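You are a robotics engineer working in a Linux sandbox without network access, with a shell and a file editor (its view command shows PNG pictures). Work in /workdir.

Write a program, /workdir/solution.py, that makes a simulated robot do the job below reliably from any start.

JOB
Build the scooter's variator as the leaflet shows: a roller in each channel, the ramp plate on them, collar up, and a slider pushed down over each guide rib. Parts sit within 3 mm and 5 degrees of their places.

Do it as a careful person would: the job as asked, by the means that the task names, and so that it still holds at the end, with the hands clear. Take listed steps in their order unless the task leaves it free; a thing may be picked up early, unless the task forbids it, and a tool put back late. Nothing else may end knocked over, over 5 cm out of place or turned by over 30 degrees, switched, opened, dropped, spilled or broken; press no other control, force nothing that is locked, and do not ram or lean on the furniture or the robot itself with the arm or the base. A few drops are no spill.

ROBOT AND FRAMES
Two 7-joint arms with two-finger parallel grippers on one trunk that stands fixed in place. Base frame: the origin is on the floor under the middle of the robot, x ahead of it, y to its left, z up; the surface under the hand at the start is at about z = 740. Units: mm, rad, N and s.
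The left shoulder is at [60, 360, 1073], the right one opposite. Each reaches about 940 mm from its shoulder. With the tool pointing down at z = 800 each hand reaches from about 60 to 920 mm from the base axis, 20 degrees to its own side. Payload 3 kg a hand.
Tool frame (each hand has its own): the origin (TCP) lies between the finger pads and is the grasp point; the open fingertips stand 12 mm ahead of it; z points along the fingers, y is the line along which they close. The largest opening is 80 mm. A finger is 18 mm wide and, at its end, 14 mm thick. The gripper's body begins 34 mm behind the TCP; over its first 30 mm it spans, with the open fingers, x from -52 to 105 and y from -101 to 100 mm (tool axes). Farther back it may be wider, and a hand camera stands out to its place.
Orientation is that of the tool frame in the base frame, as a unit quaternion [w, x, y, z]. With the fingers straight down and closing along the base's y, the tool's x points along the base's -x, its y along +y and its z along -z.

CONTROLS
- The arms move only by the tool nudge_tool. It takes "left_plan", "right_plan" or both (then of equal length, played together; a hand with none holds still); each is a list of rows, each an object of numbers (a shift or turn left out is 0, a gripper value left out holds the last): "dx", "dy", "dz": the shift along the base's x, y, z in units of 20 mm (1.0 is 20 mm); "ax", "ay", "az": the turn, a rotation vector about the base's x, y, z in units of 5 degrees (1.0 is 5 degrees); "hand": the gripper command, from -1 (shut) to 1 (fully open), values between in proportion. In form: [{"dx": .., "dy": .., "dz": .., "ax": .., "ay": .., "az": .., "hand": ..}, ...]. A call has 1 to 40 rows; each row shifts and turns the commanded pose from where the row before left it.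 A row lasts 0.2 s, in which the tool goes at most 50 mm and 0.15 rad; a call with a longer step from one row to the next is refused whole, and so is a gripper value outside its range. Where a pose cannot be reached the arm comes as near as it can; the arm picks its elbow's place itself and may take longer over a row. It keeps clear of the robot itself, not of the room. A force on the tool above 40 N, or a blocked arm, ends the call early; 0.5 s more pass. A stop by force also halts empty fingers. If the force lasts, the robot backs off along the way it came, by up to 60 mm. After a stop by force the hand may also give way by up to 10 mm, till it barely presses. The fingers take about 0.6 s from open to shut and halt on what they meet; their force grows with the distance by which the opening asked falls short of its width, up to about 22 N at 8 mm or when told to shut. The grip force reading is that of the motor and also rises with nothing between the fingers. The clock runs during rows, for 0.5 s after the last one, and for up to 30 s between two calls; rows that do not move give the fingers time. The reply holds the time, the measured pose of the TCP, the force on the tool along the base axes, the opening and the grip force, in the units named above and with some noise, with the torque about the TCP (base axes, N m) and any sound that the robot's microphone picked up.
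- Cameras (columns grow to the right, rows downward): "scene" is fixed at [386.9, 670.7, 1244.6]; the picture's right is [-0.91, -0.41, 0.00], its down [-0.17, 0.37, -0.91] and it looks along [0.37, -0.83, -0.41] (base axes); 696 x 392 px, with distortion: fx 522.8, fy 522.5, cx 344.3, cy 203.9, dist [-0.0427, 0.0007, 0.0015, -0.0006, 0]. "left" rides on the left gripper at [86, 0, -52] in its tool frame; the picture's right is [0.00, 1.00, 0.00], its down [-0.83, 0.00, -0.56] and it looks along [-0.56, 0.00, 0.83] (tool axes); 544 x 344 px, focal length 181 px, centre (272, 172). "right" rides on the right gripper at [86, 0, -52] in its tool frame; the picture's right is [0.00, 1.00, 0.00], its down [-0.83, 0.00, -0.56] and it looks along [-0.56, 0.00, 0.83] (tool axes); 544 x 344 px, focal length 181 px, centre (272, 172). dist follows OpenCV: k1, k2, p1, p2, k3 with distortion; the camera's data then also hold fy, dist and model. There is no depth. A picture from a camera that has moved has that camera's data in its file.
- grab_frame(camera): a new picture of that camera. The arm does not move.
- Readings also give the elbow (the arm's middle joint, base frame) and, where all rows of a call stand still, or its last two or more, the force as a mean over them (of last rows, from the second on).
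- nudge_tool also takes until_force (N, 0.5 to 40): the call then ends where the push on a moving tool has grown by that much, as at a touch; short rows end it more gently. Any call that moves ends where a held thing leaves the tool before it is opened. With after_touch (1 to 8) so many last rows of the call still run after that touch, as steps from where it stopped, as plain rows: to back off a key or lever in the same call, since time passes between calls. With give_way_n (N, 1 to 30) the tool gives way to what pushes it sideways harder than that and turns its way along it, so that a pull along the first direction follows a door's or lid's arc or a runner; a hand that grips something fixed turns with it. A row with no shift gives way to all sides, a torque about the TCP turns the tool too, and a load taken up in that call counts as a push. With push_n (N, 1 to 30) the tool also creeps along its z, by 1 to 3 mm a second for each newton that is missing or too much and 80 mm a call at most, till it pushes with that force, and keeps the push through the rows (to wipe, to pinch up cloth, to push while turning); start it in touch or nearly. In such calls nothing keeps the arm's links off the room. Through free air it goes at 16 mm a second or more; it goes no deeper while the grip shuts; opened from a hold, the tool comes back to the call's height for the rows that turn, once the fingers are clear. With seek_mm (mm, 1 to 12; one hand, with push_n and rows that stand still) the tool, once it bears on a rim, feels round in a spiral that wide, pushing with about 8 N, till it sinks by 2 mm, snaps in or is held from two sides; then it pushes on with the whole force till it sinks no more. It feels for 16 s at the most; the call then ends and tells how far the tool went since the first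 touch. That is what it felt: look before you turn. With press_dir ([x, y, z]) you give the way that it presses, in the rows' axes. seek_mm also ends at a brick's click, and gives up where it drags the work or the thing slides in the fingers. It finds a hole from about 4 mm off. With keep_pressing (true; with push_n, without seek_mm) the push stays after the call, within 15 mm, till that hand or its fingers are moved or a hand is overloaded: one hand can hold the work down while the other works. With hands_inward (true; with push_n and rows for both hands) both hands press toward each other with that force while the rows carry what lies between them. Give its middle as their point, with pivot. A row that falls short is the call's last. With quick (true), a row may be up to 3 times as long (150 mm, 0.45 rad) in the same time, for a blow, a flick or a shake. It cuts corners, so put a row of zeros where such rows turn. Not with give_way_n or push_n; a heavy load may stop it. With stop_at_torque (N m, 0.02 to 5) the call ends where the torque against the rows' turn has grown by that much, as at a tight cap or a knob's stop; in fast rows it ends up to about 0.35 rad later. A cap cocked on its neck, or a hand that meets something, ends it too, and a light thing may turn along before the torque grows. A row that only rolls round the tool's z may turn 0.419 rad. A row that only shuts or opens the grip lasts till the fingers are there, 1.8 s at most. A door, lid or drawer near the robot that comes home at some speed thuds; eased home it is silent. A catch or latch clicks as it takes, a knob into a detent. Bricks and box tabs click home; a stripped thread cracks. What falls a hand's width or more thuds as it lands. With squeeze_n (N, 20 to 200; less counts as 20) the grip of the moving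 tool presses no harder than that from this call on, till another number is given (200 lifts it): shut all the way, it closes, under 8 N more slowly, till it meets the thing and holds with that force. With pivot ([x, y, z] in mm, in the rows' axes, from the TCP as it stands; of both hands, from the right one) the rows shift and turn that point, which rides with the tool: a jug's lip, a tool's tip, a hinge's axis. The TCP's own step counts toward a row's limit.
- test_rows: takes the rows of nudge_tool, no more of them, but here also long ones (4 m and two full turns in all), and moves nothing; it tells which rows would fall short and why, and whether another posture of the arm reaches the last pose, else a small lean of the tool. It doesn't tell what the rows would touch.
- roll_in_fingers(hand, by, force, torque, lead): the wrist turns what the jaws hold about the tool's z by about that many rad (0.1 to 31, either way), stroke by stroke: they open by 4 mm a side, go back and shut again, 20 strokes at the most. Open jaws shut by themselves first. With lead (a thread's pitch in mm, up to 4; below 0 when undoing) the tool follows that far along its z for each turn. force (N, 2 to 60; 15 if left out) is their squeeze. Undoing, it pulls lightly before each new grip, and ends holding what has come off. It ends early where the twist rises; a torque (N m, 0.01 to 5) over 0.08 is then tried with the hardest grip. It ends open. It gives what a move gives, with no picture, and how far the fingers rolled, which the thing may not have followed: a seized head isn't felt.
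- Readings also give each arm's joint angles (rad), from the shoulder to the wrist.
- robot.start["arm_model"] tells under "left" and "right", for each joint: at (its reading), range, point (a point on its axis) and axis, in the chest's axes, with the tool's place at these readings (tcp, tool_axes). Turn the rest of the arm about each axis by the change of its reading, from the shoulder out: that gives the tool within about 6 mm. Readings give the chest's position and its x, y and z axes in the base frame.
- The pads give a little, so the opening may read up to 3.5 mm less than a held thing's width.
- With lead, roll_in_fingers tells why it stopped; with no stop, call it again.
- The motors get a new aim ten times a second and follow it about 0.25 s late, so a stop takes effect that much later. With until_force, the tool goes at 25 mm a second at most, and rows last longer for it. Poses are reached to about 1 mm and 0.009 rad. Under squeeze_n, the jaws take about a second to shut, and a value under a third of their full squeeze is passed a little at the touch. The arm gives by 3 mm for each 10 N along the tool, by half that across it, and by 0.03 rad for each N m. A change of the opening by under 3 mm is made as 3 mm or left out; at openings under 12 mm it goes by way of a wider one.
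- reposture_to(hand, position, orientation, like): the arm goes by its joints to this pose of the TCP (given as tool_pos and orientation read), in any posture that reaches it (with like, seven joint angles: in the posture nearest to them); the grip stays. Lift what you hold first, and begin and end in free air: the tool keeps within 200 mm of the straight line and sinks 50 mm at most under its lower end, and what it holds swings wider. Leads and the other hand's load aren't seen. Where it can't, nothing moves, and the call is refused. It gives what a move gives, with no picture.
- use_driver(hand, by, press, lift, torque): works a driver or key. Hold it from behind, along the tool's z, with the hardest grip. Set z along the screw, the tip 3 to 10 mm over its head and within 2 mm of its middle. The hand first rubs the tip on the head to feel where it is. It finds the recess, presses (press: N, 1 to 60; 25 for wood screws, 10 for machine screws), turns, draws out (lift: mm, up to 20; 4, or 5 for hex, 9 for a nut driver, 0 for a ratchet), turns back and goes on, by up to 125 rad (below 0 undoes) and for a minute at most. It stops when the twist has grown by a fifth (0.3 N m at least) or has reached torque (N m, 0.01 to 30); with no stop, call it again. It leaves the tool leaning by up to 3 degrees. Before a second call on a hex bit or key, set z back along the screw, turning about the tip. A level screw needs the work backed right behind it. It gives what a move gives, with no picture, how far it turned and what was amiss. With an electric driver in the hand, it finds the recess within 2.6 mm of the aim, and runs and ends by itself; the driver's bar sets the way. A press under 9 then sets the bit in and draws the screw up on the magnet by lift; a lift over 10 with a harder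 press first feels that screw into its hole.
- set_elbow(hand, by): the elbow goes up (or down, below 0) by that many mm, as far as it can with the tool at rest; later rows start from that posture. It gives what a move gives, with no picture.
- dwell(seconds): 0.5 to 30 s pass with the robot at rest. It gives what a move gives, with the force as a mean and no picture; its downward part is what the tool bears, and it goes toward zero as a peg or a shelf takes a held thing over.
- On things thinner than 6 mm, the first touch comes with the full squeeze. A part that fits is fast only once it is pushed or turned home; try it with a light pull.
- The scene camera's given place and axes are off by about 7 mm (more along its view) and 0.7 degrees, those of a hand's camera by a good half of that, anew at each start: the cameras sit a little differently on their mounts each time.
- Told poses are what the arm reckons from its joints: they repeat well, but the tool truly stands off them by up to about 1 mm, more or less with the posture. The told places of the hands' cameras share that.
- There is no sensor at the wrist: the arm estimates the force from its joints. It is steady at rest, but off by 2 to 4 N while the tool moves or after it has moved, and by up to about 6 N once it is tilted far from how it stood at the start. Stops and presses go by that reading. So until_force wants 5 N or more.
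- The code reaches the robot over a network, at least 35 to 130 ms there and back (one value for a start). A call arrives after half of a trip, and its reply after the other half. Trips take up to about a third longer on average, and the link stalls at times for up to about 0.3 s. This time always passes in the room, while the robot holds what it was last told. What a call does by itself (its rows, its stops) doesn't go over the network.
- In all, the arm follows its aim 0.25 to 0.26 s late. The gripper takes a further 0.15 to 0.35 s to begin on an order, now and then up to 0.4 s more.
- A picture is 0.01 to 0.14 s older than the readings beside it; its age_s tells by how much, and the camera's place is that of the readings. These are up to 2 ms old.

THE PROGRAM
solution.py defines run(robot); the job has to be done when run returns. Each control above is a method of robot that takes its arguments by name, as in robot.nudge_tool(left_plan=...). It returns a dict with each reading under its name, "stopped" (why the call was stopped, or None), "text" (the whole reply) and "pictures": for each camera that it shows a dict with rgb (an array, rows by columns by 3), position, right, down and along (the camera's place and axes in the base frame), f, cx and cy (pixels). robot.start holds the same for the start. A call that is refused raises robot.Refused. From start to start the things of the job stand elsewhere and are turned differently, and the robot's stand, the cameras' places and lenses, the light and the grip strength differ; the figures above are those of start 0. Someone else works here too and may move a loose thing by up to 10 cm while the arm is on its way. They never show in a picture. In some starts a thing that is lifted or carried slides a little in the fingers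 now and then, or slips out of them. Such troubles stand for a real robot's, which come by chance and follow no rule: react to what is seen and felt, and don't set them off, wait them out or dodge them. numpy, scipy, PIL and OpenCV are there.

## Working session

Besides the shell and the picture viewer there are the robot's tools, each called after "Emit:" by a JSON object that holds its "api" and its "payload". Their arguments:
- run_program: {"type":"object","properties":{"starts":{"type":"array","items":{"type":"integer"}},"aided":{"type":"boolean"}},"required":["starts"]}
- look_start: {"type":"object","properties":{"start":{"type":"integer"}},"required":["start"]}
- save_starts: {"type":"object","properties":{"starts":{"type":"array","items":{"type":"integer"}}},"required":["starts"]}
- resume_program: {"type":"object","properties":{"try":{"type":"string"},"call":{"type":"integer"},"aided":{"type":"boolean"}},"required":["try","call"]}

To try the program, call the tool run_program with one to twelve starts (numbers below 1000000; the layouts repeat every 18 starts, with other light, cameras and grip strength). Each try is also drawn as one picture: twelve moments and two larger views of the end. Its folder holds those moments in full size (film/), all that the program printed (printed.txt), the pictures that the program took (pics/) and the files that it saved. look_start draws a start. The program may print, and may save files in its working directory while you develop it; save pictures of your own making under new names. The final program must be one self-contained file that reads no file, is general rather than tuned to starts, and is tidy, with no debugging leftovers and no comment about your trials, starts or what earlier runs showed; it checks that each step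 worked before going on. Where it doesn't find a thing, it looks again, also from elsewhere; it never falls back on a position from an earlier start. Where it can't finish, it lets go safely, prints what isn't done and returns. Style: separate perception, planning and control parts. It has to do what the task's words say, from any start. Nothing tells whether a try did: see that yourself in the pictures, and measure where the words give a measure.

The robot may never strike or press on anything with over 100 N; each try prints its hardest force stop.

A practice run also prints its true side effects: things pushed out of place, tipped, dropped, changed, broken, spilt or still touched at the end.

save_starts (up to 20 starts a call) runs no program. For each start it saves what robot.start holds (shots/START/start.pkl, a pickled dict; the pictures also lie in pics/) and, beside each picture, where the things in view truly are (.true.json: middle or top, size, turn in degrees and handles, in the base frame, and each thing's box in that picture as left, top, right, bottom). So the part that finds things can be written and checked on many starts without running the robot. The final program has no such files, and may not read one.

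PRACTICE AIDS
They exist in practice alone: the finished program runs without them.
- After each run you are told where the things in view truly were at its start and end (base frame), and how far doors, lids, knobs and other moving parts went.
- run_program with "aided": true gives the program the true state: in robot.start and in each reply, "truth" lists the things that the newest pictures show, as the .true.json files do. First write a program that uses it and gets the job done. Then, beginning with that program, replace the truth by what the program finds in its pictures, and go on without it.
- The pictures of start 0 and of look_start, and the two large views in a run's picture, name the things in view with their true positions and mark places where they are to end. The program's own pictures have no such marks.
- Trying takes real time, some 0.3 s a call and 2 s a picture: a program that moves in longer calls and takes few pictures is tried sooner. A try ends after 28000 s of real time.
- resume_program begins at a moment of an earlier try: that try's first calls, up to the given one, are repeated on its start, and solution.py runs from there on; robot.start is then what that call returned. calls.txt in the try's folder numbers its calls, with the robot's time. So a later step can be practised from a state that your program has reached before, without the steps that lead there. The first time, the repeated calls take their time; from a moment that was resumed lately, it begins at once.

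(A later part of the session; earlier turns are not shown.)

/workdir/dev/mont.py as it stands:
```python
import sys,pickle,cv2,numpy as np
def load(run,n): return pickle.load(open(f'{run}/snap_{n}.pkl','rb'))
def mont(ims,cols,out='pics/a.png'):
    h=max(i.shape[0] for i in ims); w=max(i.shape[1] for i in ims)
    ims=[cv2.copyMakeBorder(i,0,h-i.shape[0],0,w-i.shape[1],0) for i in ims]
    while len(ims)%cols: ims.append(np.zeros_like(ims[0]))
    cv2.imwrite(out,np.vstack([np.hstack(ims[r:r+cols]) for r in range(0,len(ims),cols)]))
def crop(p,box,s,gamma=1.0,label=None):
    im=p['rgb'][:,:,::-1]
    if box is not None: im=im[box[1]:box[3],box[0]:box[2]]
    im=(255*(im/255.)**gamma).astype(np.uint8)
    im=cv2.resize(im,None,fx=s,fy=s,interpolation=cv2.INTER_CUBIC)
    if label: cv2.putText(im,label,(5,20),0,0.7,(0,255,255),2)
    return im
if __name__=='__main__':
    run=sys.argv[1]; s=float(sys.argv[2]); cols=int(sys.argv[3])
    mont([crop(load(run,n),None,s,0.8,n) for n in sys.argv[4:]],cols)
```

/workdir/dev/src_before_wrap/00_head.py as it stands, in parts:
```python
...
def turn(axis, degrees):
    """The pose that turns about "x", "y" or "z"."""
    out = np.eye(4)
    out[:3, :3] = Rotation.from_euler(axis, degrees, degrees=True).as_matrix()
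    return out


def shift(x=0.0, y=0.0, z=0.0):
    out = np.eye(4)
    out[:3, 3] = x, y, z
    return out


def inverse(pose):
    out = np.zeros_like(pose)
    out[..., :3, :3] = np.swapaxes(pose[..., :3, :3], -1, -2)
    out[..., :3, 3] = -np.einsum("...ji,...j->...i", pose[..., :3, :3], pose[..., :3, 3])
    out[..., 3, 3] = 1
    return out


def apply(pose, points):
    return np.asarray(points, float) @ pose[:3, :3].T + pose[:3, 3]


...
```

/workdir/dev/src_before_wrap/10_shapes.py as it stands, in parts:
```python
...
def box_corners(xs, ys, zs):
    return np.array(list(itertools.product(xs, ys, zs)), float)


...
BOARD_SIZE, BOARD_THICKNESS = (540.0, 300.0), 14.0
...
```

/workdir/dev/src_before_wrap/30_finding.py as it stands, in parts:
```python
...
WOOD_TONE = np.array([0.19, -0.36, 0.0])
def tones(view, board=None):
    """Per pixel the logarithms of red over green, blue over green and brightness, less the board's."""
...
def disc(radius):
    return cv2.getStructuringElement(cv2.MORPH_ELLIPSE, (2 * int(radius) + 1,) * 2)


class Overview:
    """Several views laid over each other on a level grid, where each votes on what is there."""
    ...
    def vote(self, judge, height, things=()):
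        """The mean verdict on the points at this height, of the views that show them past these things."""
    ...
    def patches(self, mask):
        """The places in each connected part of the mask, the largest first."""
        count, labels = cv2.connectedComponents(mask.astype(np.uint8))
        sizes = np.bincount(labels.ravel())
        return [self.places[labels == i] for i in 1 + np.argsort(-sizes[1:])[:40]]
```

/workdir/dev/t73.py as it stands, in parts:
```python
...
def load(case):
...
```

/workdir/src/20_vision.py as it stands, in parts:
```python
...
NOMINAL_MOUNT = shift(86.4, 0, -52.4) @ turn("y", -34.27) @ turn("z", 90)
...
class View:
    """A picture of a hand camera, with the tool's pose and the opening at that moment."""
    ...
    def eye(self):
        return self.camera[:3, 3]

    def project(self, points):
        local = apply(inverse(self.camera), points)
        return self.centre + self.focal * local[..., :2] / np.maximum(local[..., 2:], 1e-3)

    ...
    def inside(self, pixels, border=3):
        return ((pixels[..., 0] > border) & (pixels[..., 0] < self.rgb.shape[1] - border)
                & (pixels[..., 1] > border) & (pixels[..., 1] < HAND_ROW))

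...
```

View /workdir/dev/ends.png

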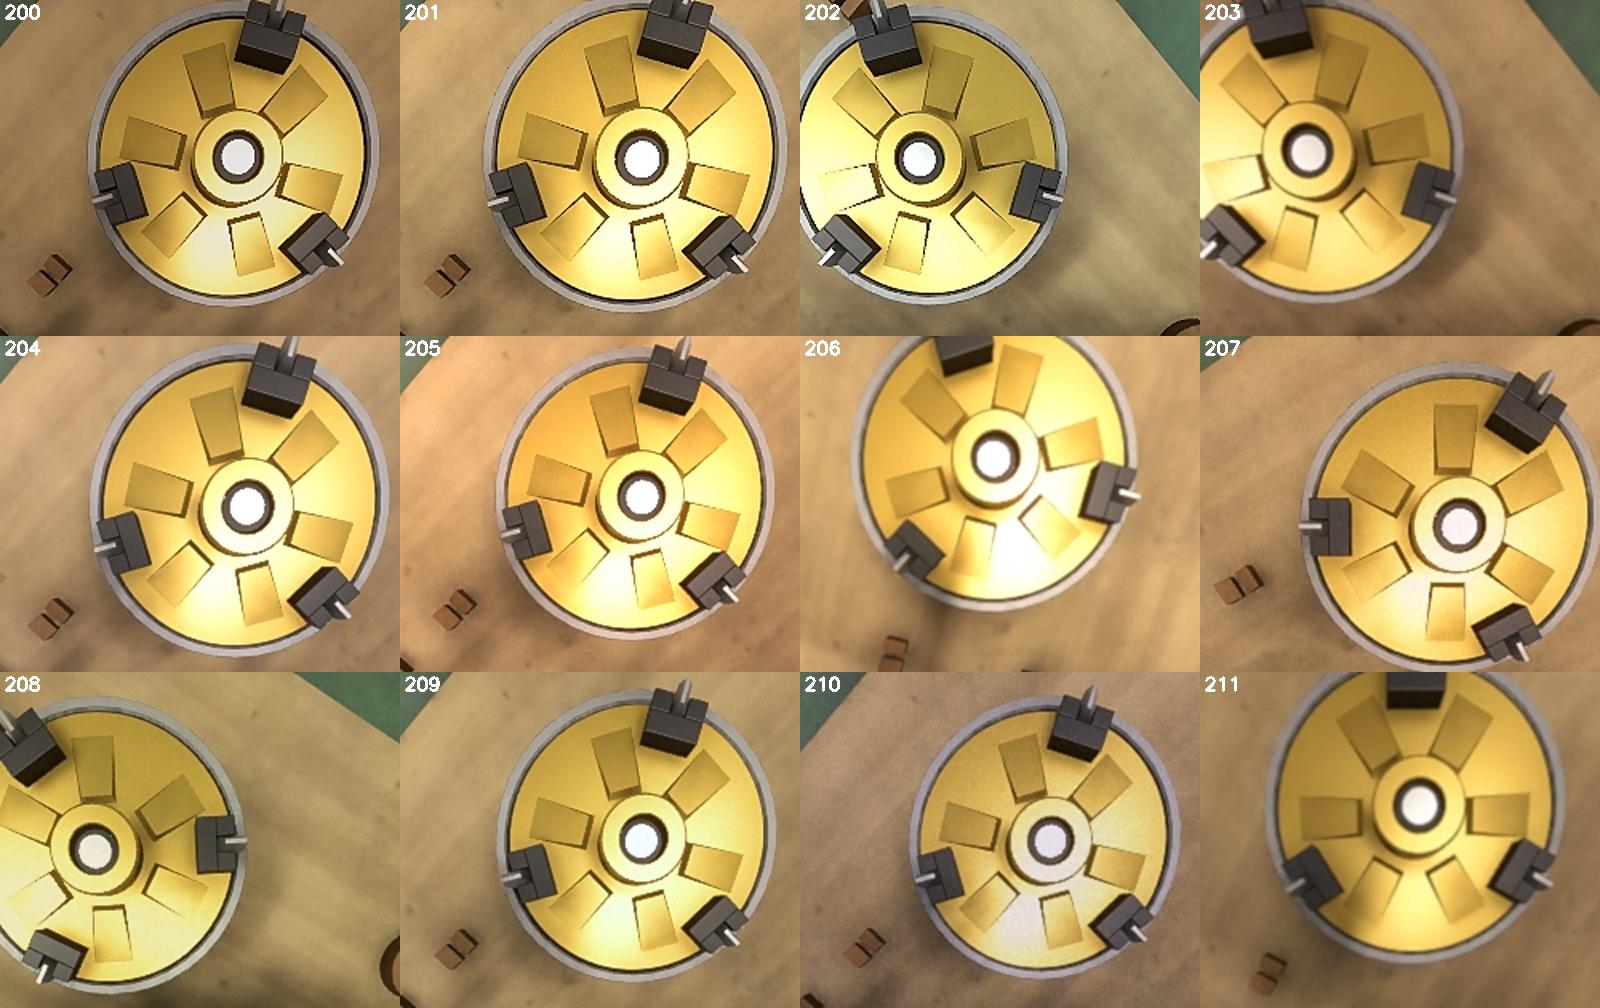

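```bash
cd /workdir; cat runs/040_start205/pics/447_right.json | cut -c1-600; cat > dev/rolls.py <<'E'
import sys,glob,os,json,cv2,numpy as np
tiles=[]
for d in sorted(glob.glob(f'/workdir/runs/{sys.argv[1]}*')):
    fs=sorted(glob.glob(d+'/pics/*.json'),key=lambda f:int(os.path.basename(f).split('_')[0]))
    J=[json.load(open(f)) for f in fs]
    last=np.array(J[-1]['position']); prev=np.array(J[-2]['position']); c=(last+prev)/2
    best=None
    for f,j in zip(fs,J):
        p=np.array(j['position'])
        if abs(p[2]-c[2])<4 and abs(p[0]-c[0])<6 and abs(abs(p[1]-c[1])-28)<6:
            im=cv2.imread(f[:-5]+'.png')
            v=np.array([c[0],c[1],805])-p
            u=[272+j['f']*(v@j['right'])/(v@j['along']),172+j['f']*(v@j['down'])/(v@j['along'])]
            t=cv2.getRectSubPix(im,(200,200),tuple(map(float,u)))
            b,g,r=[t[30:170,30:170,i].astype(float)+4 for i in range(3)]
            gold=np.mean((b/g<0.55)&(r/g>1.0))
            if gold<0.3: best=(os.path.basename(f)[:-5],t)
    t=cv2.resize(best[1],(380,380),interpolation=cv2.INTER_CUBIC)
    cv2.putText(t,d.split('start')[1]+' '+best[0],(4,18),0,0.6,(255,255,255),2); tiles.append(t)
while len(tiles)%4: tiles.append(np.zeros_like(tiles[0]))
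cv2.imwrite('/workdir/dev/rolls.png',np.vstack([np.hstack(tiles[i:i+4]) for i in range(0,len(tiles),4)]))
E
python dev/rolls.py 040
```

```text
{"position": [768.0, -20.0, 914.1], "right": [-0.7096, -0.7046, 0.0002], "down": [-0.6963, 0.7013, 0.1525], "along": [-0.1076, 0.108, -0.9883], "f": 180.7, "cx": 272.0, "cy": 172.0, "age_s": 0.029}
```

View /workdir/dev/rolls.png

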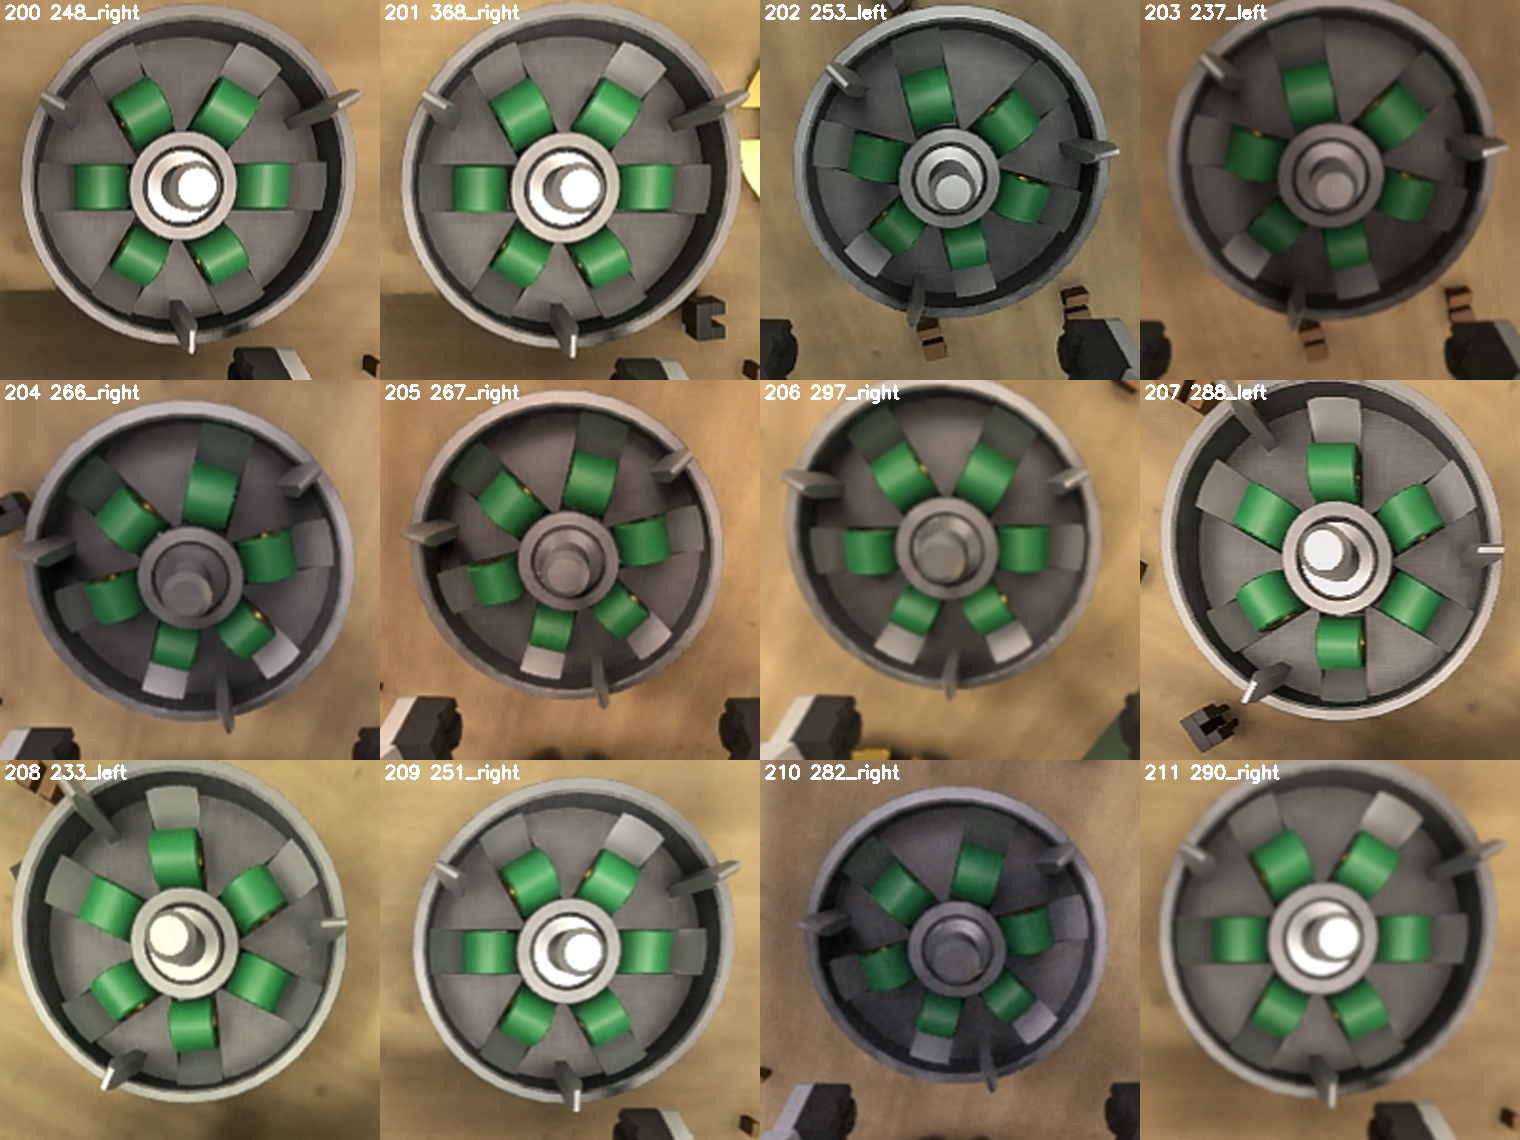

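Emit:
{"api": "run_program", "payload": {"starts": [212,213,214,215,216,217,218,219,220,221,222,223], "aided": false}}

```text
start 212: the program ran to its end; ended at 580 s after 318 calls; force stops 0; side effects: none; picture: runs/041_start212/film.png
truly, at the start (base frame, mm): roller weight middle [799.0, 205.0, 768.0], turned -90.0 degrees; roller weight middle [799.0, 150.0, 768.0], turned -90.0 degrees; roller weight middle [799.0, 95.0, 768.0], turned -90.0 degrees; roller weight middle [719.0, 205.0, 768.0], turned -90.0 degrees; roller weight middle [719.0, 150.0, 768.0], turned -90.0 degrees; roller weight middle [719.0, 95.0, 768.0], turned -90.0 degrees; ramp plate middle [804.0, -165.0, 771.0], turned -50.0 degrees; guide slider middle [644.0, -150.0, 762.0], turned 60.0 degrees; guide slider middle [640.0, -199.0, 762.0], turned 47.0 degrees; guide slider middle [645.0, -263.0, 762.0], turned -59.0 degrees; variator pulley middle [769.0, 0.0, 799.0], turned -90.0 degrees
truly, at the end (base frame, mm): ramp plate middle [769.0, -1.0, 814.0], turned 32.0 degrees; guide slider middle [787.0, 33.0, 810.0], turned 62.0 degrees; guide slider middle [731.0, -2.0, 810.0], turned -177.0 degrees; guide slider middle [789.0, -32.0, 810.0], turned -57.0 degrees
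The variator is built.

start 213: the program ran to its end; ended at 657 s after 361 calls; force stops 0; side effects: none; picture: runs/041_start213/film.png
truly, at the start (base frame, mm): roller weight middle [799.0, 55.0, 768.0], turned -90.0 degrees; roller weight middle [799.0, 0.0, 768.0], turned -90.0 degrees; roller weight middle [799.0, -55.0, 768.0], turned -90.0 degrees; roller weight middle [719.0, 55.0, 768.0], turned -90.0 degrees; roller weight middle [719.0, 0.0, 768.0], turned -90.0 degrees; roller weight middle [719.0, -55.0, 768.0], turned -90.0 degrees; ramp plate middle [804.0, -315.0, 771.0], turned -50.0 degrees; guide slider middle [686.0, -102.0, 762.0], turned -46.0 degrees; guide slider middle [662.0, -164.0, 762.0], turned 121.0 degrees; guide slider middle [632.0, -332.0, 762.0], turned -29.0 degrees; variator pulley middle [769.0, -150.0, 799.0], turned -90.0 degrees; variator board middle [744.0, -150.0, 780.0], turned -90.0 degrees
truly, at the end (base frame, mm): roller weight middle [769.0, -176.0, 798.0], turned -90.0 degrees; ramp plate middle [769.0, -150.0, 814.0], turned -90.0 degrees; guide slider middle [788.0, -182.0, 810.0], turned -61.0 degrees; guide slider middle [731.0, -150.0, 810.0], turned -180.0 degrees; guide slider middle [788.0, -116.0, 810.0], turned 60.0 degrees
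The variator is built.

start 214: the program ran to its end; ended at 138 s after 65 calls; force stops 0; side effects: none; picture: runs/041_start214/film.png
truly, at the start (base frame, mm): roller weight middle [799.0, 255.0, 768.0], turned -90.0 degrees; roller weight middle [799.0, 200.0, 768.0], turned -90.0 degrees; roller weight middle [799.0, 145.0, 768.0], turned -90.0 degrees; roller weight middle [719.0, 255.0, 768.0], turned -90.0 degrees; roller weight middle [719.0, 200.0, 768.0], turned -90.0 degrees; roller weight middle [719.0, 145.0, 768.0], turned -90.0 degrees; ramp plate middle [804.0, -115.0, 771.0], turned -50.0 degrees; guide slider middle [869.0, 41.0, 762.0], turned -125.0 degrees; guide slider middle [825.0, -207.0, 762.0], turned 69.0 degrees; guide slider middle [599.0, -55.0, 762.0], turned -27.0 degrees; variator pulley middle [769.0, 50.0, 799.0], turned -90.0 degrees; variator board middle [744.0, 50.0, 780.0], turned -90.0 degrees
truly, at the end (base frame, mm): roller weight middle [799.0, 255.0, 768.0], turned -90.0 degrees; roller weight middle [799.0, 200.0, 768.0], turned -90.0 degrees; roller weight middle [799.0, 145.0, 768.0], turned -90.0 degrees; roller weight middle [719.0, 255.0, 768.0], turned -90.0 degrees; roller weight middle [719.0, 200.0, 768.0], turned -90.0 degrees; roller weight middle [719.0, 145.0, 768.0], turned -90.0 degrees; ramp plate middle [804.0, -115.0, 771.0], turned -50.0 degrees; guide slider middle [869.0, 41.0, 762.0], turned -125.0 degrees; guide slider middle [825.0, -207.0, 762.0], turned 69.0 degrees; guide slider middle [599.0, -55.0, 762.0], turned -27.0 degrees
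Setback: the board is not in sight.
Setback: the board is not in sight.
Setback: the board is not in sight.
Setback: the board is not in sight.
Setback: the board is not in sight.
Setback: the board is not in sight.
Setback: the board is not in sight.
Setback: the board is not in sight.
Not done; these are not in their places: 6 of 6 roller(s), 1 of 1 plate(s), 3 of 3 slider(s).

start 215: the program ran to its end; ended at 835 s after 425 calls; force stops 0; side effects: none; picture: runs/041_start215/film.png
truly, at the start (base frame, mm): roller weight middle [799.0, 155.0, 768.0], turned -90.0 degrees; roller weight middle [799.0, 100.0, 768.0], turned -90.0 degrees; roller weight middle [799.0, 45.0, 768.0], turned -90.0 degrees; roller weight middle [719.0, 155.0, 768.0], turned -90.0 degrees; roller weight middle [719.0, 100.0, 768.0], turned -90.0 degrees; roller weight middle [719.0, 45.0, 768.0], turned -90.0 degrees; ramp plate middle [804.0, -215.0, 771.0], turned -50.0 degrees; guide slider middle [601.0, -79.0, 762.0], turned 143.0 degrees; guide slider middle [639.0, -17.0, 762.0], turned 66.0 degrees; guide slider middle [586.0, 21.0, 748.0], turned 176.0 degrees; variator pulley middle [769.0, -50.0, 799.0], turned -90.0 degrees; variator board middle [744.0, -50.0, 780.0], turned -90.0 degrees
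truly, at the end (base frame, mm): ramp plate middle [769.0, -50.0, 814.0], turned 151.0 degrees; guide slider middle [731.0, -51.0, 810.0], turned -178.0 degrees; guide slider middle [789.0, -82.0, 810.0], turned -59.0 degrees; guide slider middle [788.0, -16.0, 810.0], turned 61.0 degrees
The variator is built.

start 216: the program ran to its end; ended at 728 s after 383 calls; force stops 0; side effects: none; picture: runs/041_start216/film.png
truly, at the start (base frame, mm): roller weight middle [799.0, 155.0, 768.0], turned -90.0 degrees; roller weight middle [799.0, 100.0, 768.0], turned -90.0 degrees; roller weight middle [799.0, 45.0, 768.0], turned -90.0 degrees; roller weight middle [719.0, 155.0, 768.0], turned -90.0 degrees; roller weight middle [719.0, 100.0, 768.0], turned -90.0 degrees; roller weight middle [719.0, 45.0, 768.0], turned -90.0 degrees; ramp plate middle [804.0, -215.0, 771.0], turned -50.0 degrees; guide slider middle [762.0, 84.0, 762.0], turned 179.0 degrees; guide slider middle [860.0, -117.0, 762.0], turned 4.0 degrees; guide slider middle [620.0, -4.0, 762.0], turned -111.0 degrees; variator pulley middle [769.0, -50.0, 799.0], turned -90.0 degrees; variator board middle [744.0, -50.0, 780.0], turned -90.0 degrees
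truly, at the end (base frame, mm): ramp plate middle [769.0, -50.0, 814.0], turned 27.0 degrees; guide slider middle [790.0, -18.0, 810.0], turned 57.0 degrees; guide slider middle [785.0, -84.0, 810.0], turned -64.0 degrees; guide slider middle [731.0, -48.0, 810.0], turned 176.0 degrees
The variator is built.

start 217: the program ran to its end; ended at 761 s after 381 calls; force stops 0; side effects: none; picture: runs/041_start217/film.png
truly, at the start (base frame, mm): roller weight middle [799.0, 205.0, 768.0], turned -90.0 degrees; roller weight middle [799.0, 150.0, 768.0], turned -90.0 degrees; roller weight middle [799.0, 95.0, 768.0], turned -90.0 degrees; roller weight middle [719.0, 205.0, 768.0], turned -90.0 degrees; roller weight middle [719.0, 150.0, 768.0], turned -90.0 degrees; roller weight middle [719.0, 95.0, 768.0], turned -90.0 degrees; ramp plate middle [804.0, -165.0, 771.0], turned -50.0 degrees; guide slider middle [887.0, 160.0, 762.0], turned -137.0 degrees; guide slider middle [635.0, -151.0, 762.0], turned -41.0 degrees; guide slider middle [693.0, -251.0, 762.0], turned -14.0 degrees; variator pulley middle [769.0, 0.0, 799.0], turned -90.0 degrees; variator board middle [744.0, 0.0, 780.0], turned -90.0 degrees
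truly, at the end (base frame, mm): ramp plate middle [769.0, 0.0, 814.0], turned -90.0 degrees; guide slider middle [788.0, 32.0, 810.0], turned 60.0 degrees; guide slider middle [730.0, -1.0, 810.0], turned -180.0 degrees; guide slider middle [788.0, -33.0, 810.0], turned -60.0 degrees
Setback: the roller slipped out of the fingers.
The variator is built.

start 218: the program ran to its end; ended at 828 s after 403 calls; force stops 0; side effects: none; picture: runs/041_start218/film.png
truly, at the start (base frame, mm): roller weight middle [799.0, 155.0, 768.0], turned -90.0 degrees; roller weight middle [799.0, 100.0, 768.0], turned -90.0 degrees; roller weight middle [799.0, 45.0, 768.0], turned -90.0 degrees; roller weight middle [719.0, 155.0, 768.0], turned -90.0 degrees; roller weight middle [719.0, 100.0, 768.0], turned -90.0 degrees; roller weight middle [719.0, 45.0, 768.0], turned -90.0 degrees; ramp plate middle [804.0, -215.0, 771.0], turned -50.0 degrees; guide slider middle [799.0, -318.0, 762.0], turned -16.0 degrees; guide slider middle [760.0, 112.0, 762.0], turned -16.0 degrees; guide slider middle [659.0, -213.0, 762.0], turned -144.0 degrees; variator pulley middle [769.0, -50.0, 799.0], turned -90.0 degrees
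truly, at the end (base frame, mm): ramp plate middle [769.0, -50.0, 814.0], turned 151.0 degrees; guide slider middle [788.0, -16.0, 810.0], turned 61.0 degrees; guide slider middle [730.0, -50.0, 810.0], turned -179.0 degrees; guide slider middle [788.0, -82.0, 810.0], turned -60.0 degrees
Setback: the slider slipped out of the fingers.
The variator is built.

start 219: the program ran to its end; ended at 1145 s after 569 calls; force stops 0; side effects: none; picture: runs/041_start219/film.png
truly, at the start (base frame, mm): roller weight middle [799.0, 155.0, 768.0], turned -90.0 degrees; roller weight middle [799.0, 100.0, 768.0], turned -90.0 degrees; roller weight middle [799.0, 45.0, 768.0], turned -90.0 degrees; roller weight middle [719.0, 155.0, 768.0], turned -90.0 degrees; roller weight middle [719.0, 100.0, 768.0], turned -90.0 degrees; roller weight middle [719.0, 45.0, 768.0], turned -90.0 degrees; ramp plate middle [804.0, -215.0, 771.0], turned -50.0 degrees; guide slider middle [870.0, 110.0, 762.0], turned 136.0 degrees; guide slider middle [713.0, -123.0, 762.0], turned -83.0 degrees; guide slider middle [615.0, -167.0, 762.0], turned -24.0 degrees; variator pulley middle [769.0, -50.0, 799.0], turned -90.0 degrees; variator board middle [744.0, -50.0, 780.0], turned -90.0 degrees
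truly, at the end (base frame, mm): ramp plate middle [769.0, -51.0, 814.0], turned -89.0 degrees; guide slider middle [788.0, -17.0, 810.0], turned 60.0 degrees; guide slider middle [731.0, -51.0, 810.0], turned -179.0 degrees; guide slider middle [789.0, -83.0, 810.0], turned -59.0 degrees
Setback: the roller slipped out of the fingers.
Setback: the roller slipped out of the fingers.
Setback: the plate did not go down onto the rollers.
The variator is built.

start 220: the program ran to its end; ended at 955 s after 483 calls; force stops 0; side effects: none; picture: runs/041_start220/film.png
truly, at the start (base frame, mm): roller weight middle [799.0, 255.0, 768.0], turned -90.0 degrees; roller weight middle [799.0, 200.0, 768.0], turned -90.0 degrees; roller weight middle [799.0, 145.0, 768.0], turned -90.0 degrees; roller weight middle [719.0, 255.0, 768.0], turned -90.0 degrees; roller weight middle [719.0, 200.0, 768.0], turned -90.0 degrees; roller weight middle [719.0, 145.0, 768.0], turned -90.0 degrees; ramp plate middle [804.0, -115.0, 771.0], turned -50.0 degrees; guide slider middle [600.0, 133.0, 762.0], turned 133.0 degrees; guide slider middle [682.0, -176.0, 762.0], turned 41.0 degrees; guide slider middle [771.0, -21.0, 762.0], turned 22.0 degrees; variator pulley middle [769.0, 50.0, 799.0], turned -90.0 degrees; variator board middle [744.0, 50.0, 780.0], turned -90.0 degrees
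truly, at the end (base frame, mm): ramp plate middle [769.0, 49.0, 814.0], turned -90.0 degrees; guide slider middle [731.0, 50.0, 810.0], turned 180.0 degrees; guide slider middle [788.0, 82.0, 810.0], turned 61.0 degrees; guide slider middle [788.0, 16.0, 810.0], turned -60.0 degrees
Setback: the slider slipped out of the fingers.
The variator is built.

start 221: the program ran to its end; ended at 803 s after 410 calls; force stops 0; side effects: none; picture: runs/041_start221/film.png
truly, at the start (base frame, mm): roller weight middle [799.0, 255.0, 768.0], turned -90.0 degrees; roller weight middle [799.0, 200.0, 768.0], turned -90.0 degrees; roller weight middle [799.0, 145.0, 768.0], turned -90.0 degrees; roller weight middle [719.0, 255.0, 768.0], turned -90.0 degrees; roller weight middle [719.0, 200.0, 768.0], turned -90.0 degrees; roller weight middle [719.0, 145.0, 768.0], turned -90.0 degrees; ramp plate middle [804.0, -115.0, 771.0], turned -50.0 degrees; guide slider middle [618.0, -189.0, 762.0], turned 178.0 degrees; guide slider middle [636.0, 212.0, 762.0], turned 104.0 degrees; guide slider middle [760.0, -248.0, 746.0], turned 123.0 degrees; variator pulley middle [769.0, 50.0, 799.0], turned -90.0 degrees; variator board middle [744.0, 50.0, 780.0], turned -90.0 degrees
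truly, at the end (base frame, mm): ramp plate middle [769.0, 49.0, 814.0], turned -90.0 degrees; guide slider middle [732.0, 49.0, 810.0], turned 180.0 degrees; guide slider middle [788.0, 82.0, 810.0], turned 61.0 degrees; guide slider middle [788.0, 16.0, 810.0], turned -60.0 degrees
Setback: the fingers did not get hold of the slider.
The variator is built.

start 222: the program ran to its end; ended at 735 s after 365 calls; force stops 0; side effects: none; picture: runs/041_start222/film.png
truly, at the start (base frame, mm): roller weight middle [799.0, 155.0, 768.0], turned -90.0 degrees; roller weight middle [799.0, 100.0, 768.0], turned -90.0 degrees; roller weight middle [799.0, 45.0, 768.0], turned -90.0 degrees; roller weight middle [719.0, 155.0, 768.0], turned -90.0 degrees; roller weight middle [719.0, 100.0, 768.0], turned -90.0 degrees; roller weight middle [719.0, 45.0, 768.0], turned -90.0 degrees; ramp plate middle [804.0, -215.0, 771.0], turned -50.0 degrees; guide slider middle [691.0, -53.0, 762.0], turned 130.0 degrees; guide slider middle [621.0, 117.0, 762.0], turned -10.0 degrees; guide slider middle [619.0, -312.0, 762.0], turned -130.0 degrees; variator pulley middle [769.0, -50.0, 799.0], turned -90.0 degrees; variator board middle [744.0, -50.0, 780.0], turned -90.0 degrees
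truly, at the end (base frame, mm): roller weight middle [746.0, -37.0, 798.0], turned -30.0 degrees; roller weight middle [792.0, -37.0, 798.0], turned -150.0 degrees; roller weight middle [747.0, -64.0, 798.0], turned -150.0 degrees; ramp plate middle [769.0, -50.0, 814.0], turned 150.0 degrees; guide slider middle [731.0, -50.0, 810.0], turned -180.0 degrees; guide slider middle [788.0, -16.0, 810.0], turned 61.0 degrees; guide slider middle [789.0, -82.0, 810.0], turned -61.0 degrees
The variator is built.

start 223: the program ran to its end; ended at 695 s after 367 calls; force stops 0; side effects: none; picture: runs/041_start223/film.png
truly, at the start (base frame, mm): roller weight middle [799.0, 155.0, 768.0], turned -90.0 degrees; roller weight middle [799.0, 100.0, 768.0], turned -90.0 degrees; roller weight middle [799.0, 45.0, 768.0], turned -90.0 degrees; roller weight middle [719.0, 155.0, 768.0], turned -90.0 degrees; roller weight middle [719.0, 100.0, 768.0], turned -90.0 degrees; roller weight middle [719.0, 45.0, 768.0], turned -90.0 degrees; ramp plate middle [804.0, -215.0, 771.0], turned -50.0 degrees; guide slider middle [630.0, -305.0, 762.0], turned -102.0 degrees; guide slider middle [890.0, -214.0, 762.0], turned -31.0 degrees; guide slider middle [575.0, -68.0, 746.0], turned -12.0 degrees; variator pulley middle [769.0, -50.0, 799.0], turned -90.0 degrees; variator board middle [744.0, -50.0, 780.0], turned -90.0 degrees
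truly, at the end (base frame, mm): roller weight middle [747.0, -37.0, 798.0], turned -29.0 degrees; roller weight middle [792.0, -63.0, 798.0], turned -29.0 degrees; roller weight middle [747.0, -63.0, 798.0], turned -149.0 degrees; roller weight middle [770.0, -76.0, 798.0], turned -90.0 degrees; roller weight middle [792.0, -37.0, 798.0], turned -150.0 degrees; roller weight middle [769.0, -24.0, 798.0], turned -92.0 degrees; ramp plate middle [769.0, -50.0, 814.0], turned -90.0 degrees; guide slider middle [731.0, -50.0, 810.0], turned -179.0 degrees; guide slider middle [788.0, -82.0, 810.0], turned -60.0 degrees; guide slider middle [788.0, -16.0, 810.0], turned 61.0 degrees
The variator is built.
```

```bash
cd /workdir; ls runs/041_start214/pics | head -12; python - <<'E'
import cv2,glob,numpy as np
fs=sorted(glob.glob('runs/041_start214/pics/*.png'))
print(fs[:8])
ims=[cv2.imread(f) for f in fs if 'scene' not in f][:6]
cv2.imwrite('dev/o.png',np.vstack([np.hstack(ims[i:i+2]) for i in (0,2,4)]))
E
cat dev/lib.py
```

```text
000_left.json
000_left.png
000_right.json
000_right.png
000_scene.json
000_scene.png
005_left.json
005_left.png
010_right.json
010_right.png
015_left.json
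015_left.png
['runs/041_start214/pics/000_left.png', 'runs/041_start214/pics/000_right.png', 'runs/041_start214/pics/000_scene.png', 'runs/041_start214/pics/005_left.png', 'runs/041_start214/pics/010_right.png', 'runs/041_start214/pics/015_left.png', 'runs/041_start214/pics/020_right.png', 'runs/041_start214/pics/025_left.png']
import os; os.environ["OMP_NUM_THREADS"]=os.environ["OPENBLAS_NUM_THREADS"]="1"
import glob,pickle,os,sys,json
_src=''.join(open(f).read() for f in sorted(glob.glob('/workdir/src/[0-8]*.py')))
open('/tmp/_all.py','w').write(_src)
exec(compile(_src,'/tmp/_all.py','exec'))
from mont import mont
def oldview(run,n,mount=None):
    p=pickle.load(open(f'/workdir/runs/{run}/snap_{n}.pkl','rb'))
    C=np.eye(4); C[:3,:3]=Rotation.from_matrix(np.stack([p['right'],p['down'],p['along']],1)).as_matrix()
    T=moved_to(C@inverse(NOMINAL_MOUNT),p['pose'][0])
    return View(p,T,p['gap'],NOMINAL_MOUNT if mount is None else mount)
def show(view,things=(),box=None,s=3,gamma=.7,pad=15,label=None,blockers=(),size=None):
    pts=[seen_edges(view,sh,po,blockers if sh is not view.fingers else None)[1] for sh,po in things]
    al=np.vstack(pts) if pts else np.zeros((0,2))
    if box is None: box=np.r_[np.maximum(al.min(0)-pad,0),al.max(0)+pad].astype(int) if len(al) else [0,0,544,344]
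    box=np.array(box)
    im=view.rgb[box[1]:box[3],box[0]:box[2],::-1]
    if size: s=size/max(im.shape[:2])
    im=cv2.resize((255*(im/255.)**gamma).astype(np.uint8),None,fx=s,fy=s,interpolation=cv2.INTER_CUBIC)
    for a in al: cv2.circle(im,tuple(((a-box[:2])*s).astype(int)),1,(0,0,255),-1)
    if label: cv2.putText(im,str(label),(3,14),0,0.5,(0,255,255),1)
    return im
def ortho(view,c,half,s,gamma=0.7,U=(0,-1,0),V=(-1,0,0),grid=5):
    n=int(2*half*s); g=(np.arange(n)+.5)/s-half
    X=np.array(c,float)+g[None,:,None]*np.array(U)+g[:,None,None]*np.array(V)
    im=sample(view.rgb[:,:,::-1].copy(),view.project(X),cv2.INTER_CUBIC)
    im=(255*(im/255.)**gamma).astype(np.uint8)
    for a in np.arange(-(half//grid)*grid,half+1,grid):
        for b in np.arange(-(half//grid)*grid,half+1,grid):
            cv2.circle(im,(int((a+half)*s),int((b+half)*s)),1,(0,0,255),-1)
    return im
def desc(T):
    return np.round(T[:3,3],2).tolist(),np.round(Rotation.from_matrix(T[:3,:3]).as_euler('ZYX',degrees=True),1).tolist()
def rundir(r):
    a=str(r).split('_')
    return glob.glob(f'/workdir/runs/{int(a[0]):03d}_start'+(a[1] if len(a)>1 else '*'))[0]
def lv(r,n,mount=None):
    p=pickle.load(open(f'{rundir(r)}/view_{int(n):03d}.pkl','rb'))
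    p['rgb']=cv2.imdecode(p['png'],1)
    v=View(p,p['tool'],p['gap'],p['mount'] if mount is None else mount); v.side=p['side']; v.truth=p['truth']; v.n=int(n)
    return v
def ids(r): return sorted(int(f[-7:-4]) if f[-8]=='_' else int(f[-8:-4]) for f in glob.glob(f'{rundir(r)}/view_*.pkl'))
def survey_dir(s): return f"{10 if s in (5,8) else 11 if s<10 else 12}_{s}"
def load_survey(s):
    r=survey_dir(s); truth,mounts=pickle.load(open(rundir(r)+'/state.pkl','rb'))
    V=[lv(r,n) for n in ids(r)]
    for v in V: v.mount=mounts[v.side]
    yp=max(t['centre'][1] for t in truth if 'roller' in t['name'])-205
    return V[:8],V[8:],truth,yp
def state(r,n):
    """the scene of a run at a plan"""
    I=ids(r); V=[lv(r,i) for i in I[:8]]; M={}
    for i in I[8:]:
        v=lv(r,i); M.setdefault(v.side,v.mount)
        if len(M)==2: break
    for v in V: v.mount=M.get(v.side,v.mount)
    sc=Scene(V); st=pickle.load(open(f'{rundir(r)}/state_{n:03d}.pkl','rb'))
    sc.pulley=st['pulley']; sc.seated=st['seated']; sc.loose=[Part(*p) for p in st['loose']]
    sc.stands=[(CRADLE,p) if isinstance(s,str) else block(s,p) for s,p in st['stands']]
    return sc
def holds(part,sc,k=2):
    import time
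    t=time.time(); H=sorted(tight_holds(part,sc),key=lambda l:l.cost); print(part.kind,desc(part.pose),len(H),'%.1fs'%(time.time()-t),flush=True)
    for l in H[:k]:
        T=l.picking_pose
        print('   ',l.side,'cost %.1f w %.1f aside %.1f'%(l.cost,l.width,l.aside),np.round(Rotation.from_matrix(T[:3,:3]*[-1,1,-1]).as_euler('ZYX',degrees=True)),apply(inverse(T),part.pose[:3,3]).round(1),'spare %.1f'%(spare_reach(l.side,T)),l.way_out.round(),flush=True)
    return H
```

View /workdir/dev/o.png

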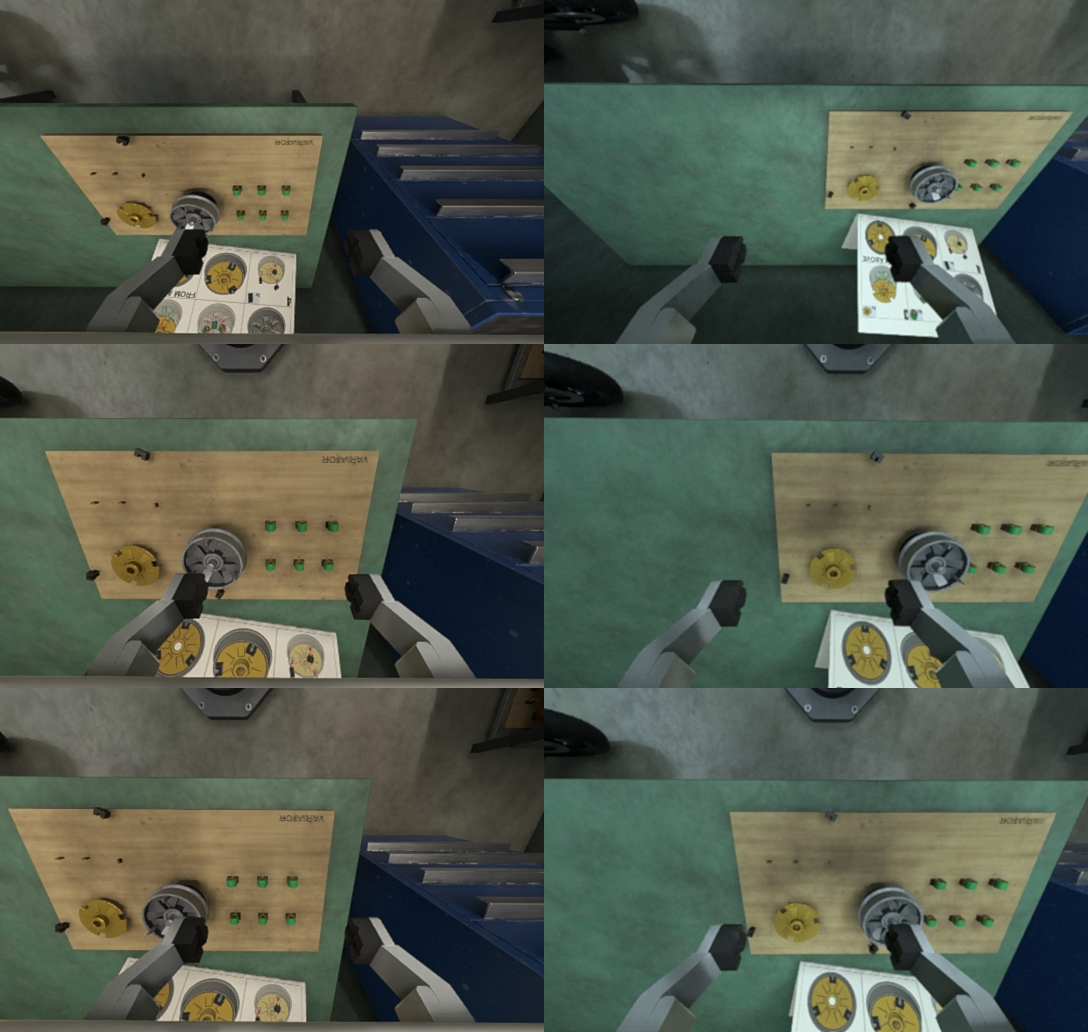

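```bash
cd /workdir/dev; cat >> lib.py <<'E'
def picview(f,gap=80.0,mount=None):
    """a view from a try's pics folder"""
    j=json.load(open(f[:-4]+'.json')); j['rgb']=cv2.imread(f)[:,:,::-1].copy()
    C=np.eye(4); C[:3,:3]=Rotation.from_matrix(np.stack([j['right'],j['down'],j['along']],1)).as_matrix(); C[:3,3]=j['position']
    T=C@inverse(NOMINAL_MOUNT)
    return View(j,T,gap,NOMINAL_MOUNT if mount is None else mount,'left' if 'left' in os.path.basename(f) else 'right')
def pics(d): return [f for f in sorted(glob.glob(d+'/pics/*.png')) if 'scene' not in f]
E
cat > t80.py <<'E'
from lib import *
F=pics('/workdir/runs/041_start214')
V=[picview(f) for f in F[2:4]]
board=shift(744,50,754)@turn('z',-90)
for v in V:
    im=tones(v)+WOOD_TONE
    grid = box_corners(*(np.linspace(-0.48, 0.48, 25) * size for size in BOARD_SIZE), [0])
    px=v.project(apply(board,grid)); f=im[tuple(px[v.inside(px)].astype(int).T[::-1])]
    print(v.side,np.median(f,0),np.median(f,0)-WOOD_TONE)
o=Overview(V,None,(780,0),(330,560))
w=o.vote(is_wood,754)
print([(cv2.minAreaRect(np.float32(p))) for p in o.patches(cv2.morphologyEx(np.uint8(w>0.5),cv2.MORPH_OPEN,disc(4)))[:3]])
cv2.imwrite('o.png',np.uint8(w*255)[::-1,::-1])
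E
python t80.py; ls ../shots | wc -l; ls ../shots | tr '\n' ' '
```

```text
left [ 0.16275263 -0.34325552  0.22808075] [-0.02724737  0.01674448  0.22808075]
right [ 0.02858162 -0.26483774  0.22701025] [-0.16141838  0.09516226  0.22701025]
[((745.5, 158.5), (327.0, 297.0), 90.0), ((1068.0, 234.25), (79.5, 81.0), 90.0), ((481.5, 517.0), (27.0, 36.0), 90.0)]
18
0 1 10 11 12 13 14 15 16 17 2 3 4 5 6 7 8 9 
```

Emit:
{"api": "save_starts", "payload": {"starts": [1000,1001,1002,1003,1004,1005,1006,1007,1008,1009,1010,1011,1012,1013,1014,1015,1016,1017,1018,1019]}}

```text
shots/1000: start.pkl, pics/000_scene.true.json, pics/000_right.true.json, pics/000_left.true.json
shots/1001: start.pkl, pics/000_scene.true.json, pics/000_right.true.json, pics/000_left.true.json
shots/1002: start.pkl, pics/000_scene.true.json, pics/000_right.true.json, pics/000_left.true.json
shots/1003: start.pkl, pics/000_scene.true.json, pics/000_right.true.json, pics/000_left.true.json
shots/1004: start.pkl, pics/000_scene.true.json, pics/000_right.true.json, pics/000_left.true.json
shots/1005: start.pkl, pics/000_scene.true.json, pics/000_right.true.json, pics/000_left.true.json
shots/1006: start.pkl, pics/000_scene.true.json, pics/000_right.true.json, pics/000_left.true.json
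shots/1007: start.pkl, pics/000_scene.true.json, pics/000_right.true.json, pics/000_left.true.json
shots/1008: start.pkl, pics/000_scene.true.json, pics/000_right.true.json, pics/000_left.true.json
shots/1009: start.pkl, pics/000_scene.true.json, pics/000_right.true.json, pics/000_left.true.json
shots/1010: start.pkl, pics/000_scene.true.json, pics/000_right.true.json, pics/000_left.true.json
shots/1011: start.pkl, pics/000_scene.true.json, pics/000_right.true.json, pics/000_left.true.json
shots/1012: start.pkl, pics/000_scene.true.json, pics/000_right.true.json, pics/000_left.true.json
shots/1013: start.pkl, pics/000_scene.true.json, pics/000_right.true.json, pics/000_left.true.json
shots/1014: start.pkl, pics/000_scene.true.json, pics/000_right.true.json, pics/000_left.true.json
shots/1015: start.pkl, pics/000_scene.true.json, pics/000_right.true.json, pics/000_left.true.json
shots/1016: start.pkl, pics/000_scene.true.json, pics/000_right.true.json, pics/000_left.true.json
shots/1017: start.pkl, pics/000_scene.true.json, pics/000_right.true.json, pics/000_left.true.json
shots/1018: start.pkl, pics/000_scene.true.json, pics/000_right.true.json, pics/000_left.true.json
shots/1019: start.pkl, pics/000_scene.true.json, pics/000_right.true.json, pics/000_left.true.json
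```

Emit:
{"api": "save_starts", "payload": {"starts": [1020,1021,1022,1023,1024,1025,1026,1027,1028,1029,1030,1031,1032,1033,1034,1035,1036,1037,1038,1039]}}

```text
shots/1020: start.pkl, pics/000_scene.true.json, pics/000_right.true.json, pics/000_left.true.json
shots/1021: start.pkl, pics/000_scene.true.json, pics/000_right.true.json, pics/000_left.true.json
shots/1022: start.pkl, pics/000_scene.true.json, pics/000_right.true.json, pics/000_left.true.json
shots/1023: start.pkl, pics/000_scene.true.json, pics/000_right.true.json, pics/000_left.true.json
shots/1024: start.pkl, pics/000_scene.true.json, pics/000_right.true.json, pics/000_left.true.json
shots/1025: start.pkl, pics/000_scene.true.json, pics/000_right.true.json, pics/000_left.true.json
shots/1026: start.pkl, pics/000_scene.true.json, pics/000_right.true.json, pics/000_left.true.json
shots/1027: start.pkl, pics/000_scene.true.json, pics/000_right.true.json, pics/000_left.true.json
shots/1028: start.pkl, pics/000_scene.true.json, pics/000_right.true.json, pics/000_left.true.json
shots/1029: start.pkl, pics/000_scene.true.json, pics/000_right.true.json, pics/000_left.true.json
shots/1030: start.pkl, pics/000_scene.true.json, pics/000_right.true.json, pics/000_left.true.json
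shots/1031: start.pkl, pics/000_scene.true.json, pics/000_right.true.json, pics/000_left.true.json
shots/1032: start.pkl, pics/000_scene.true.json, pics/000_right.true.json, pics/000_left.true.json
shots/1033: start.pkl, pics/000_scene.true.json, pics/000_right.true.json, pics/000_left.true.json
shots/1034: start.pkl, pics/000_scene.true.json, pics/000_right.true.json, pics/000_left.true.json
shots/1035: start.pkl, pics/000_scene.true.json, pics/000_right.true.json, pics/000_left.true.json
shots/1036: start.pkl, pics/000_scene.true.json, pics/000_right.true.json, pics/000_left.true.json
shots/1037: start.pkl, pics/000_scene.true.json, pics/000_right.true.json, pics/000_left.true.json
shots/1038: start.pkl, pics/000_scene.true.json, pics/000_right.true.json, pics/000_left.true.json
shots/1039: start.pkl, pics/000_scene.true.json, pics/000_right.true.json, pics/000_left.true.json
```

Emit:
{"api": "save_starts", "payload": {"starts": [1040,1041,1042,1043,1044,1045,1046,1047,1048,1049,1050,1051,1052,1053,1054,1055,1056,1057,1058,1059]}}

```text
shots/1040: start.pkl, pics/000_scene.true.json, pics/000_right.true.json, pics/000_left.true.json
shots/1041: start.pkl, pics/000_scene.true.json, pics/000_right.true.json, pics/000_left.true.json
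shots/1042: start.pkl, pics/000_scene.true.json, pics/000_right.true.json, pics/000_left.true.json
shots/1043: start.pkl, pics/000_scene.true.json, pics/000_right.true.json, pics/000_left.true.json
shots/1044: start.pkl, pics/000_scene.true.json, pics/000_right.true.json, pics/000_left.true.json
shots/1045: start.pkl, pics/000_scene.true.json, pics/000_right.true.json, pics/000_left.true.json
shots/1046: start.pkl, pics/000_scene.true.json, pics/000_right.true.json, pics/000_left.true.json
shots/1047: start.pkl, pics/000_scene.true.json, pics/000_right.true.json, pics/000_left.true.json
shots/1048: start.pkl, pics/000_scene.true.json, pics/000_right.true.json, pics/000_left.true.json
shots/1049: start.pkl, pics/000_scene.true.json, pics/000_right.true.json, pics/000_left.true.json
shots/1050: start.pkl, pics/000_scene.true.json, pics/000_right.true.json, pics/000_left.true.json
shots/1051: start.pkl, pics/000_scene.true.json, pics/000_right.true.json, pics/000_left.true.json
shots/1052: start.pkl, pics/000_scene.true.json, pics/000_right.true.json, pics/000_left.true.json
shots/1053: start.pkl, pics/000_scene.true.json, pics/000_right.true.json, pics/000_left.true.json
shots/1054: start.pkl, pics/000_scene.true.json, pics/000_right.true.json, pics/000_left.true.json
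shots/1055: start.pkl, pics/000_scene.true.json, pics/000_right.true.json, pics/000_left.true.json
shots/1056: start.pkl, pics/000_scene.true.json, pics/000_right.true.json, pics/000_left.true.json
shots/1057: start.pkl, pics/000_scene.true.json, pics/000_right.true.json, pics/000_left.true.json
shots/1058: start.pkl, pics/000_scene.true.json, pics/000_right.true.json, pics/000_left.true.json
shots/1059: start.pkl, pics/000_scene.true.json, pics/000_right.true.json, pics/000_left.true.json
```

Emit:
{"api": "save_starts", "payload": {"starts": [1060,1061,1062,1063,1064,1065,1066,1067,1068,1069,1070,1071,1072,1073,1074,1075,1076,1077,1078,1079]}}

```text
shots/1060: start.pkl, pics/000_scene.true.json, pics/000_right.true.json, pics/000_left.true.json
shots/1061: start.pkl, pics/000_scene.true.json, pics/000_right.true.json, pics/000_left.true.json
shots/1062: start.pkl, pics/000_scene.true.json, pics/000_right.true.json, pics/000_left.true.json
shots/1063: start.pkl, pics/000_scene.true.json, pics/000_right.true.json, pics/000_left.true.json
shots/1064: start.pkl, pics/000_scene.true.json, pics/000_right.true.json, pics/000_left.true.json
shots/1065: start.pkl, pics/000_scene.true.json, pics/000_right.true.json, pics/000_left.true.json
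shots/1066: start.pkl, pics/000_scene.true.json, pics/000_right.true.json, pics/000_left.true.json
shots/1067: start.pkl, pics/000_scene.true.json, pics/000_right.true.json, pics/000_left.true.json
shots/1068: start.pkl, pics/000_scene.true.json, pics/000_right.true.json, pics/000_left.true.json
shots/1069: start.pkl, pics/000_scene.true.json, pics/000_right.true.json, pics/000_left.true.json
shots/1070: start.pkl, pics/000_scene.true.json, pics/000_right.true.json, pics/000_left.true.json
shots/1071: start.pkl, pics/000_scene.true.json, pics/000_right.true.json, pics/000_left.true.json
shots/1072: start.pkl, pics/000_scene.true.json, pics/000_right.true.json, pics/000_left.true.json
shots/1073: start.pkl, pics/000_scene.true.json, pics/000_right.true.json, pics/000_left.true.json
shots/1074: start.pkl, pics/000_scene.true.json, pics/000_right.true.json, pics/000_left.true.json
shots/1075: start.pkl, pics/000_scene.true.json, pics/000_right.true.json, pics/000_left.true.json
shots/1076: start.pkl, pics/000_scene.true.json, pics/000_right.true.json, pics/000_left.true.json
shots/1077: start.pkl, pics/000_scene.true.json, pics/000_right.true.json, pics/000_left.true.json
shots/1078: start.pkl, pics/000_scene.true.json, pics/000_right.true.json, pics/000_left.true.json
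shots/1079: start.pkl, pics/000_scene.true.json, pics/000_right.true.json, pics/000_left.true.json
```

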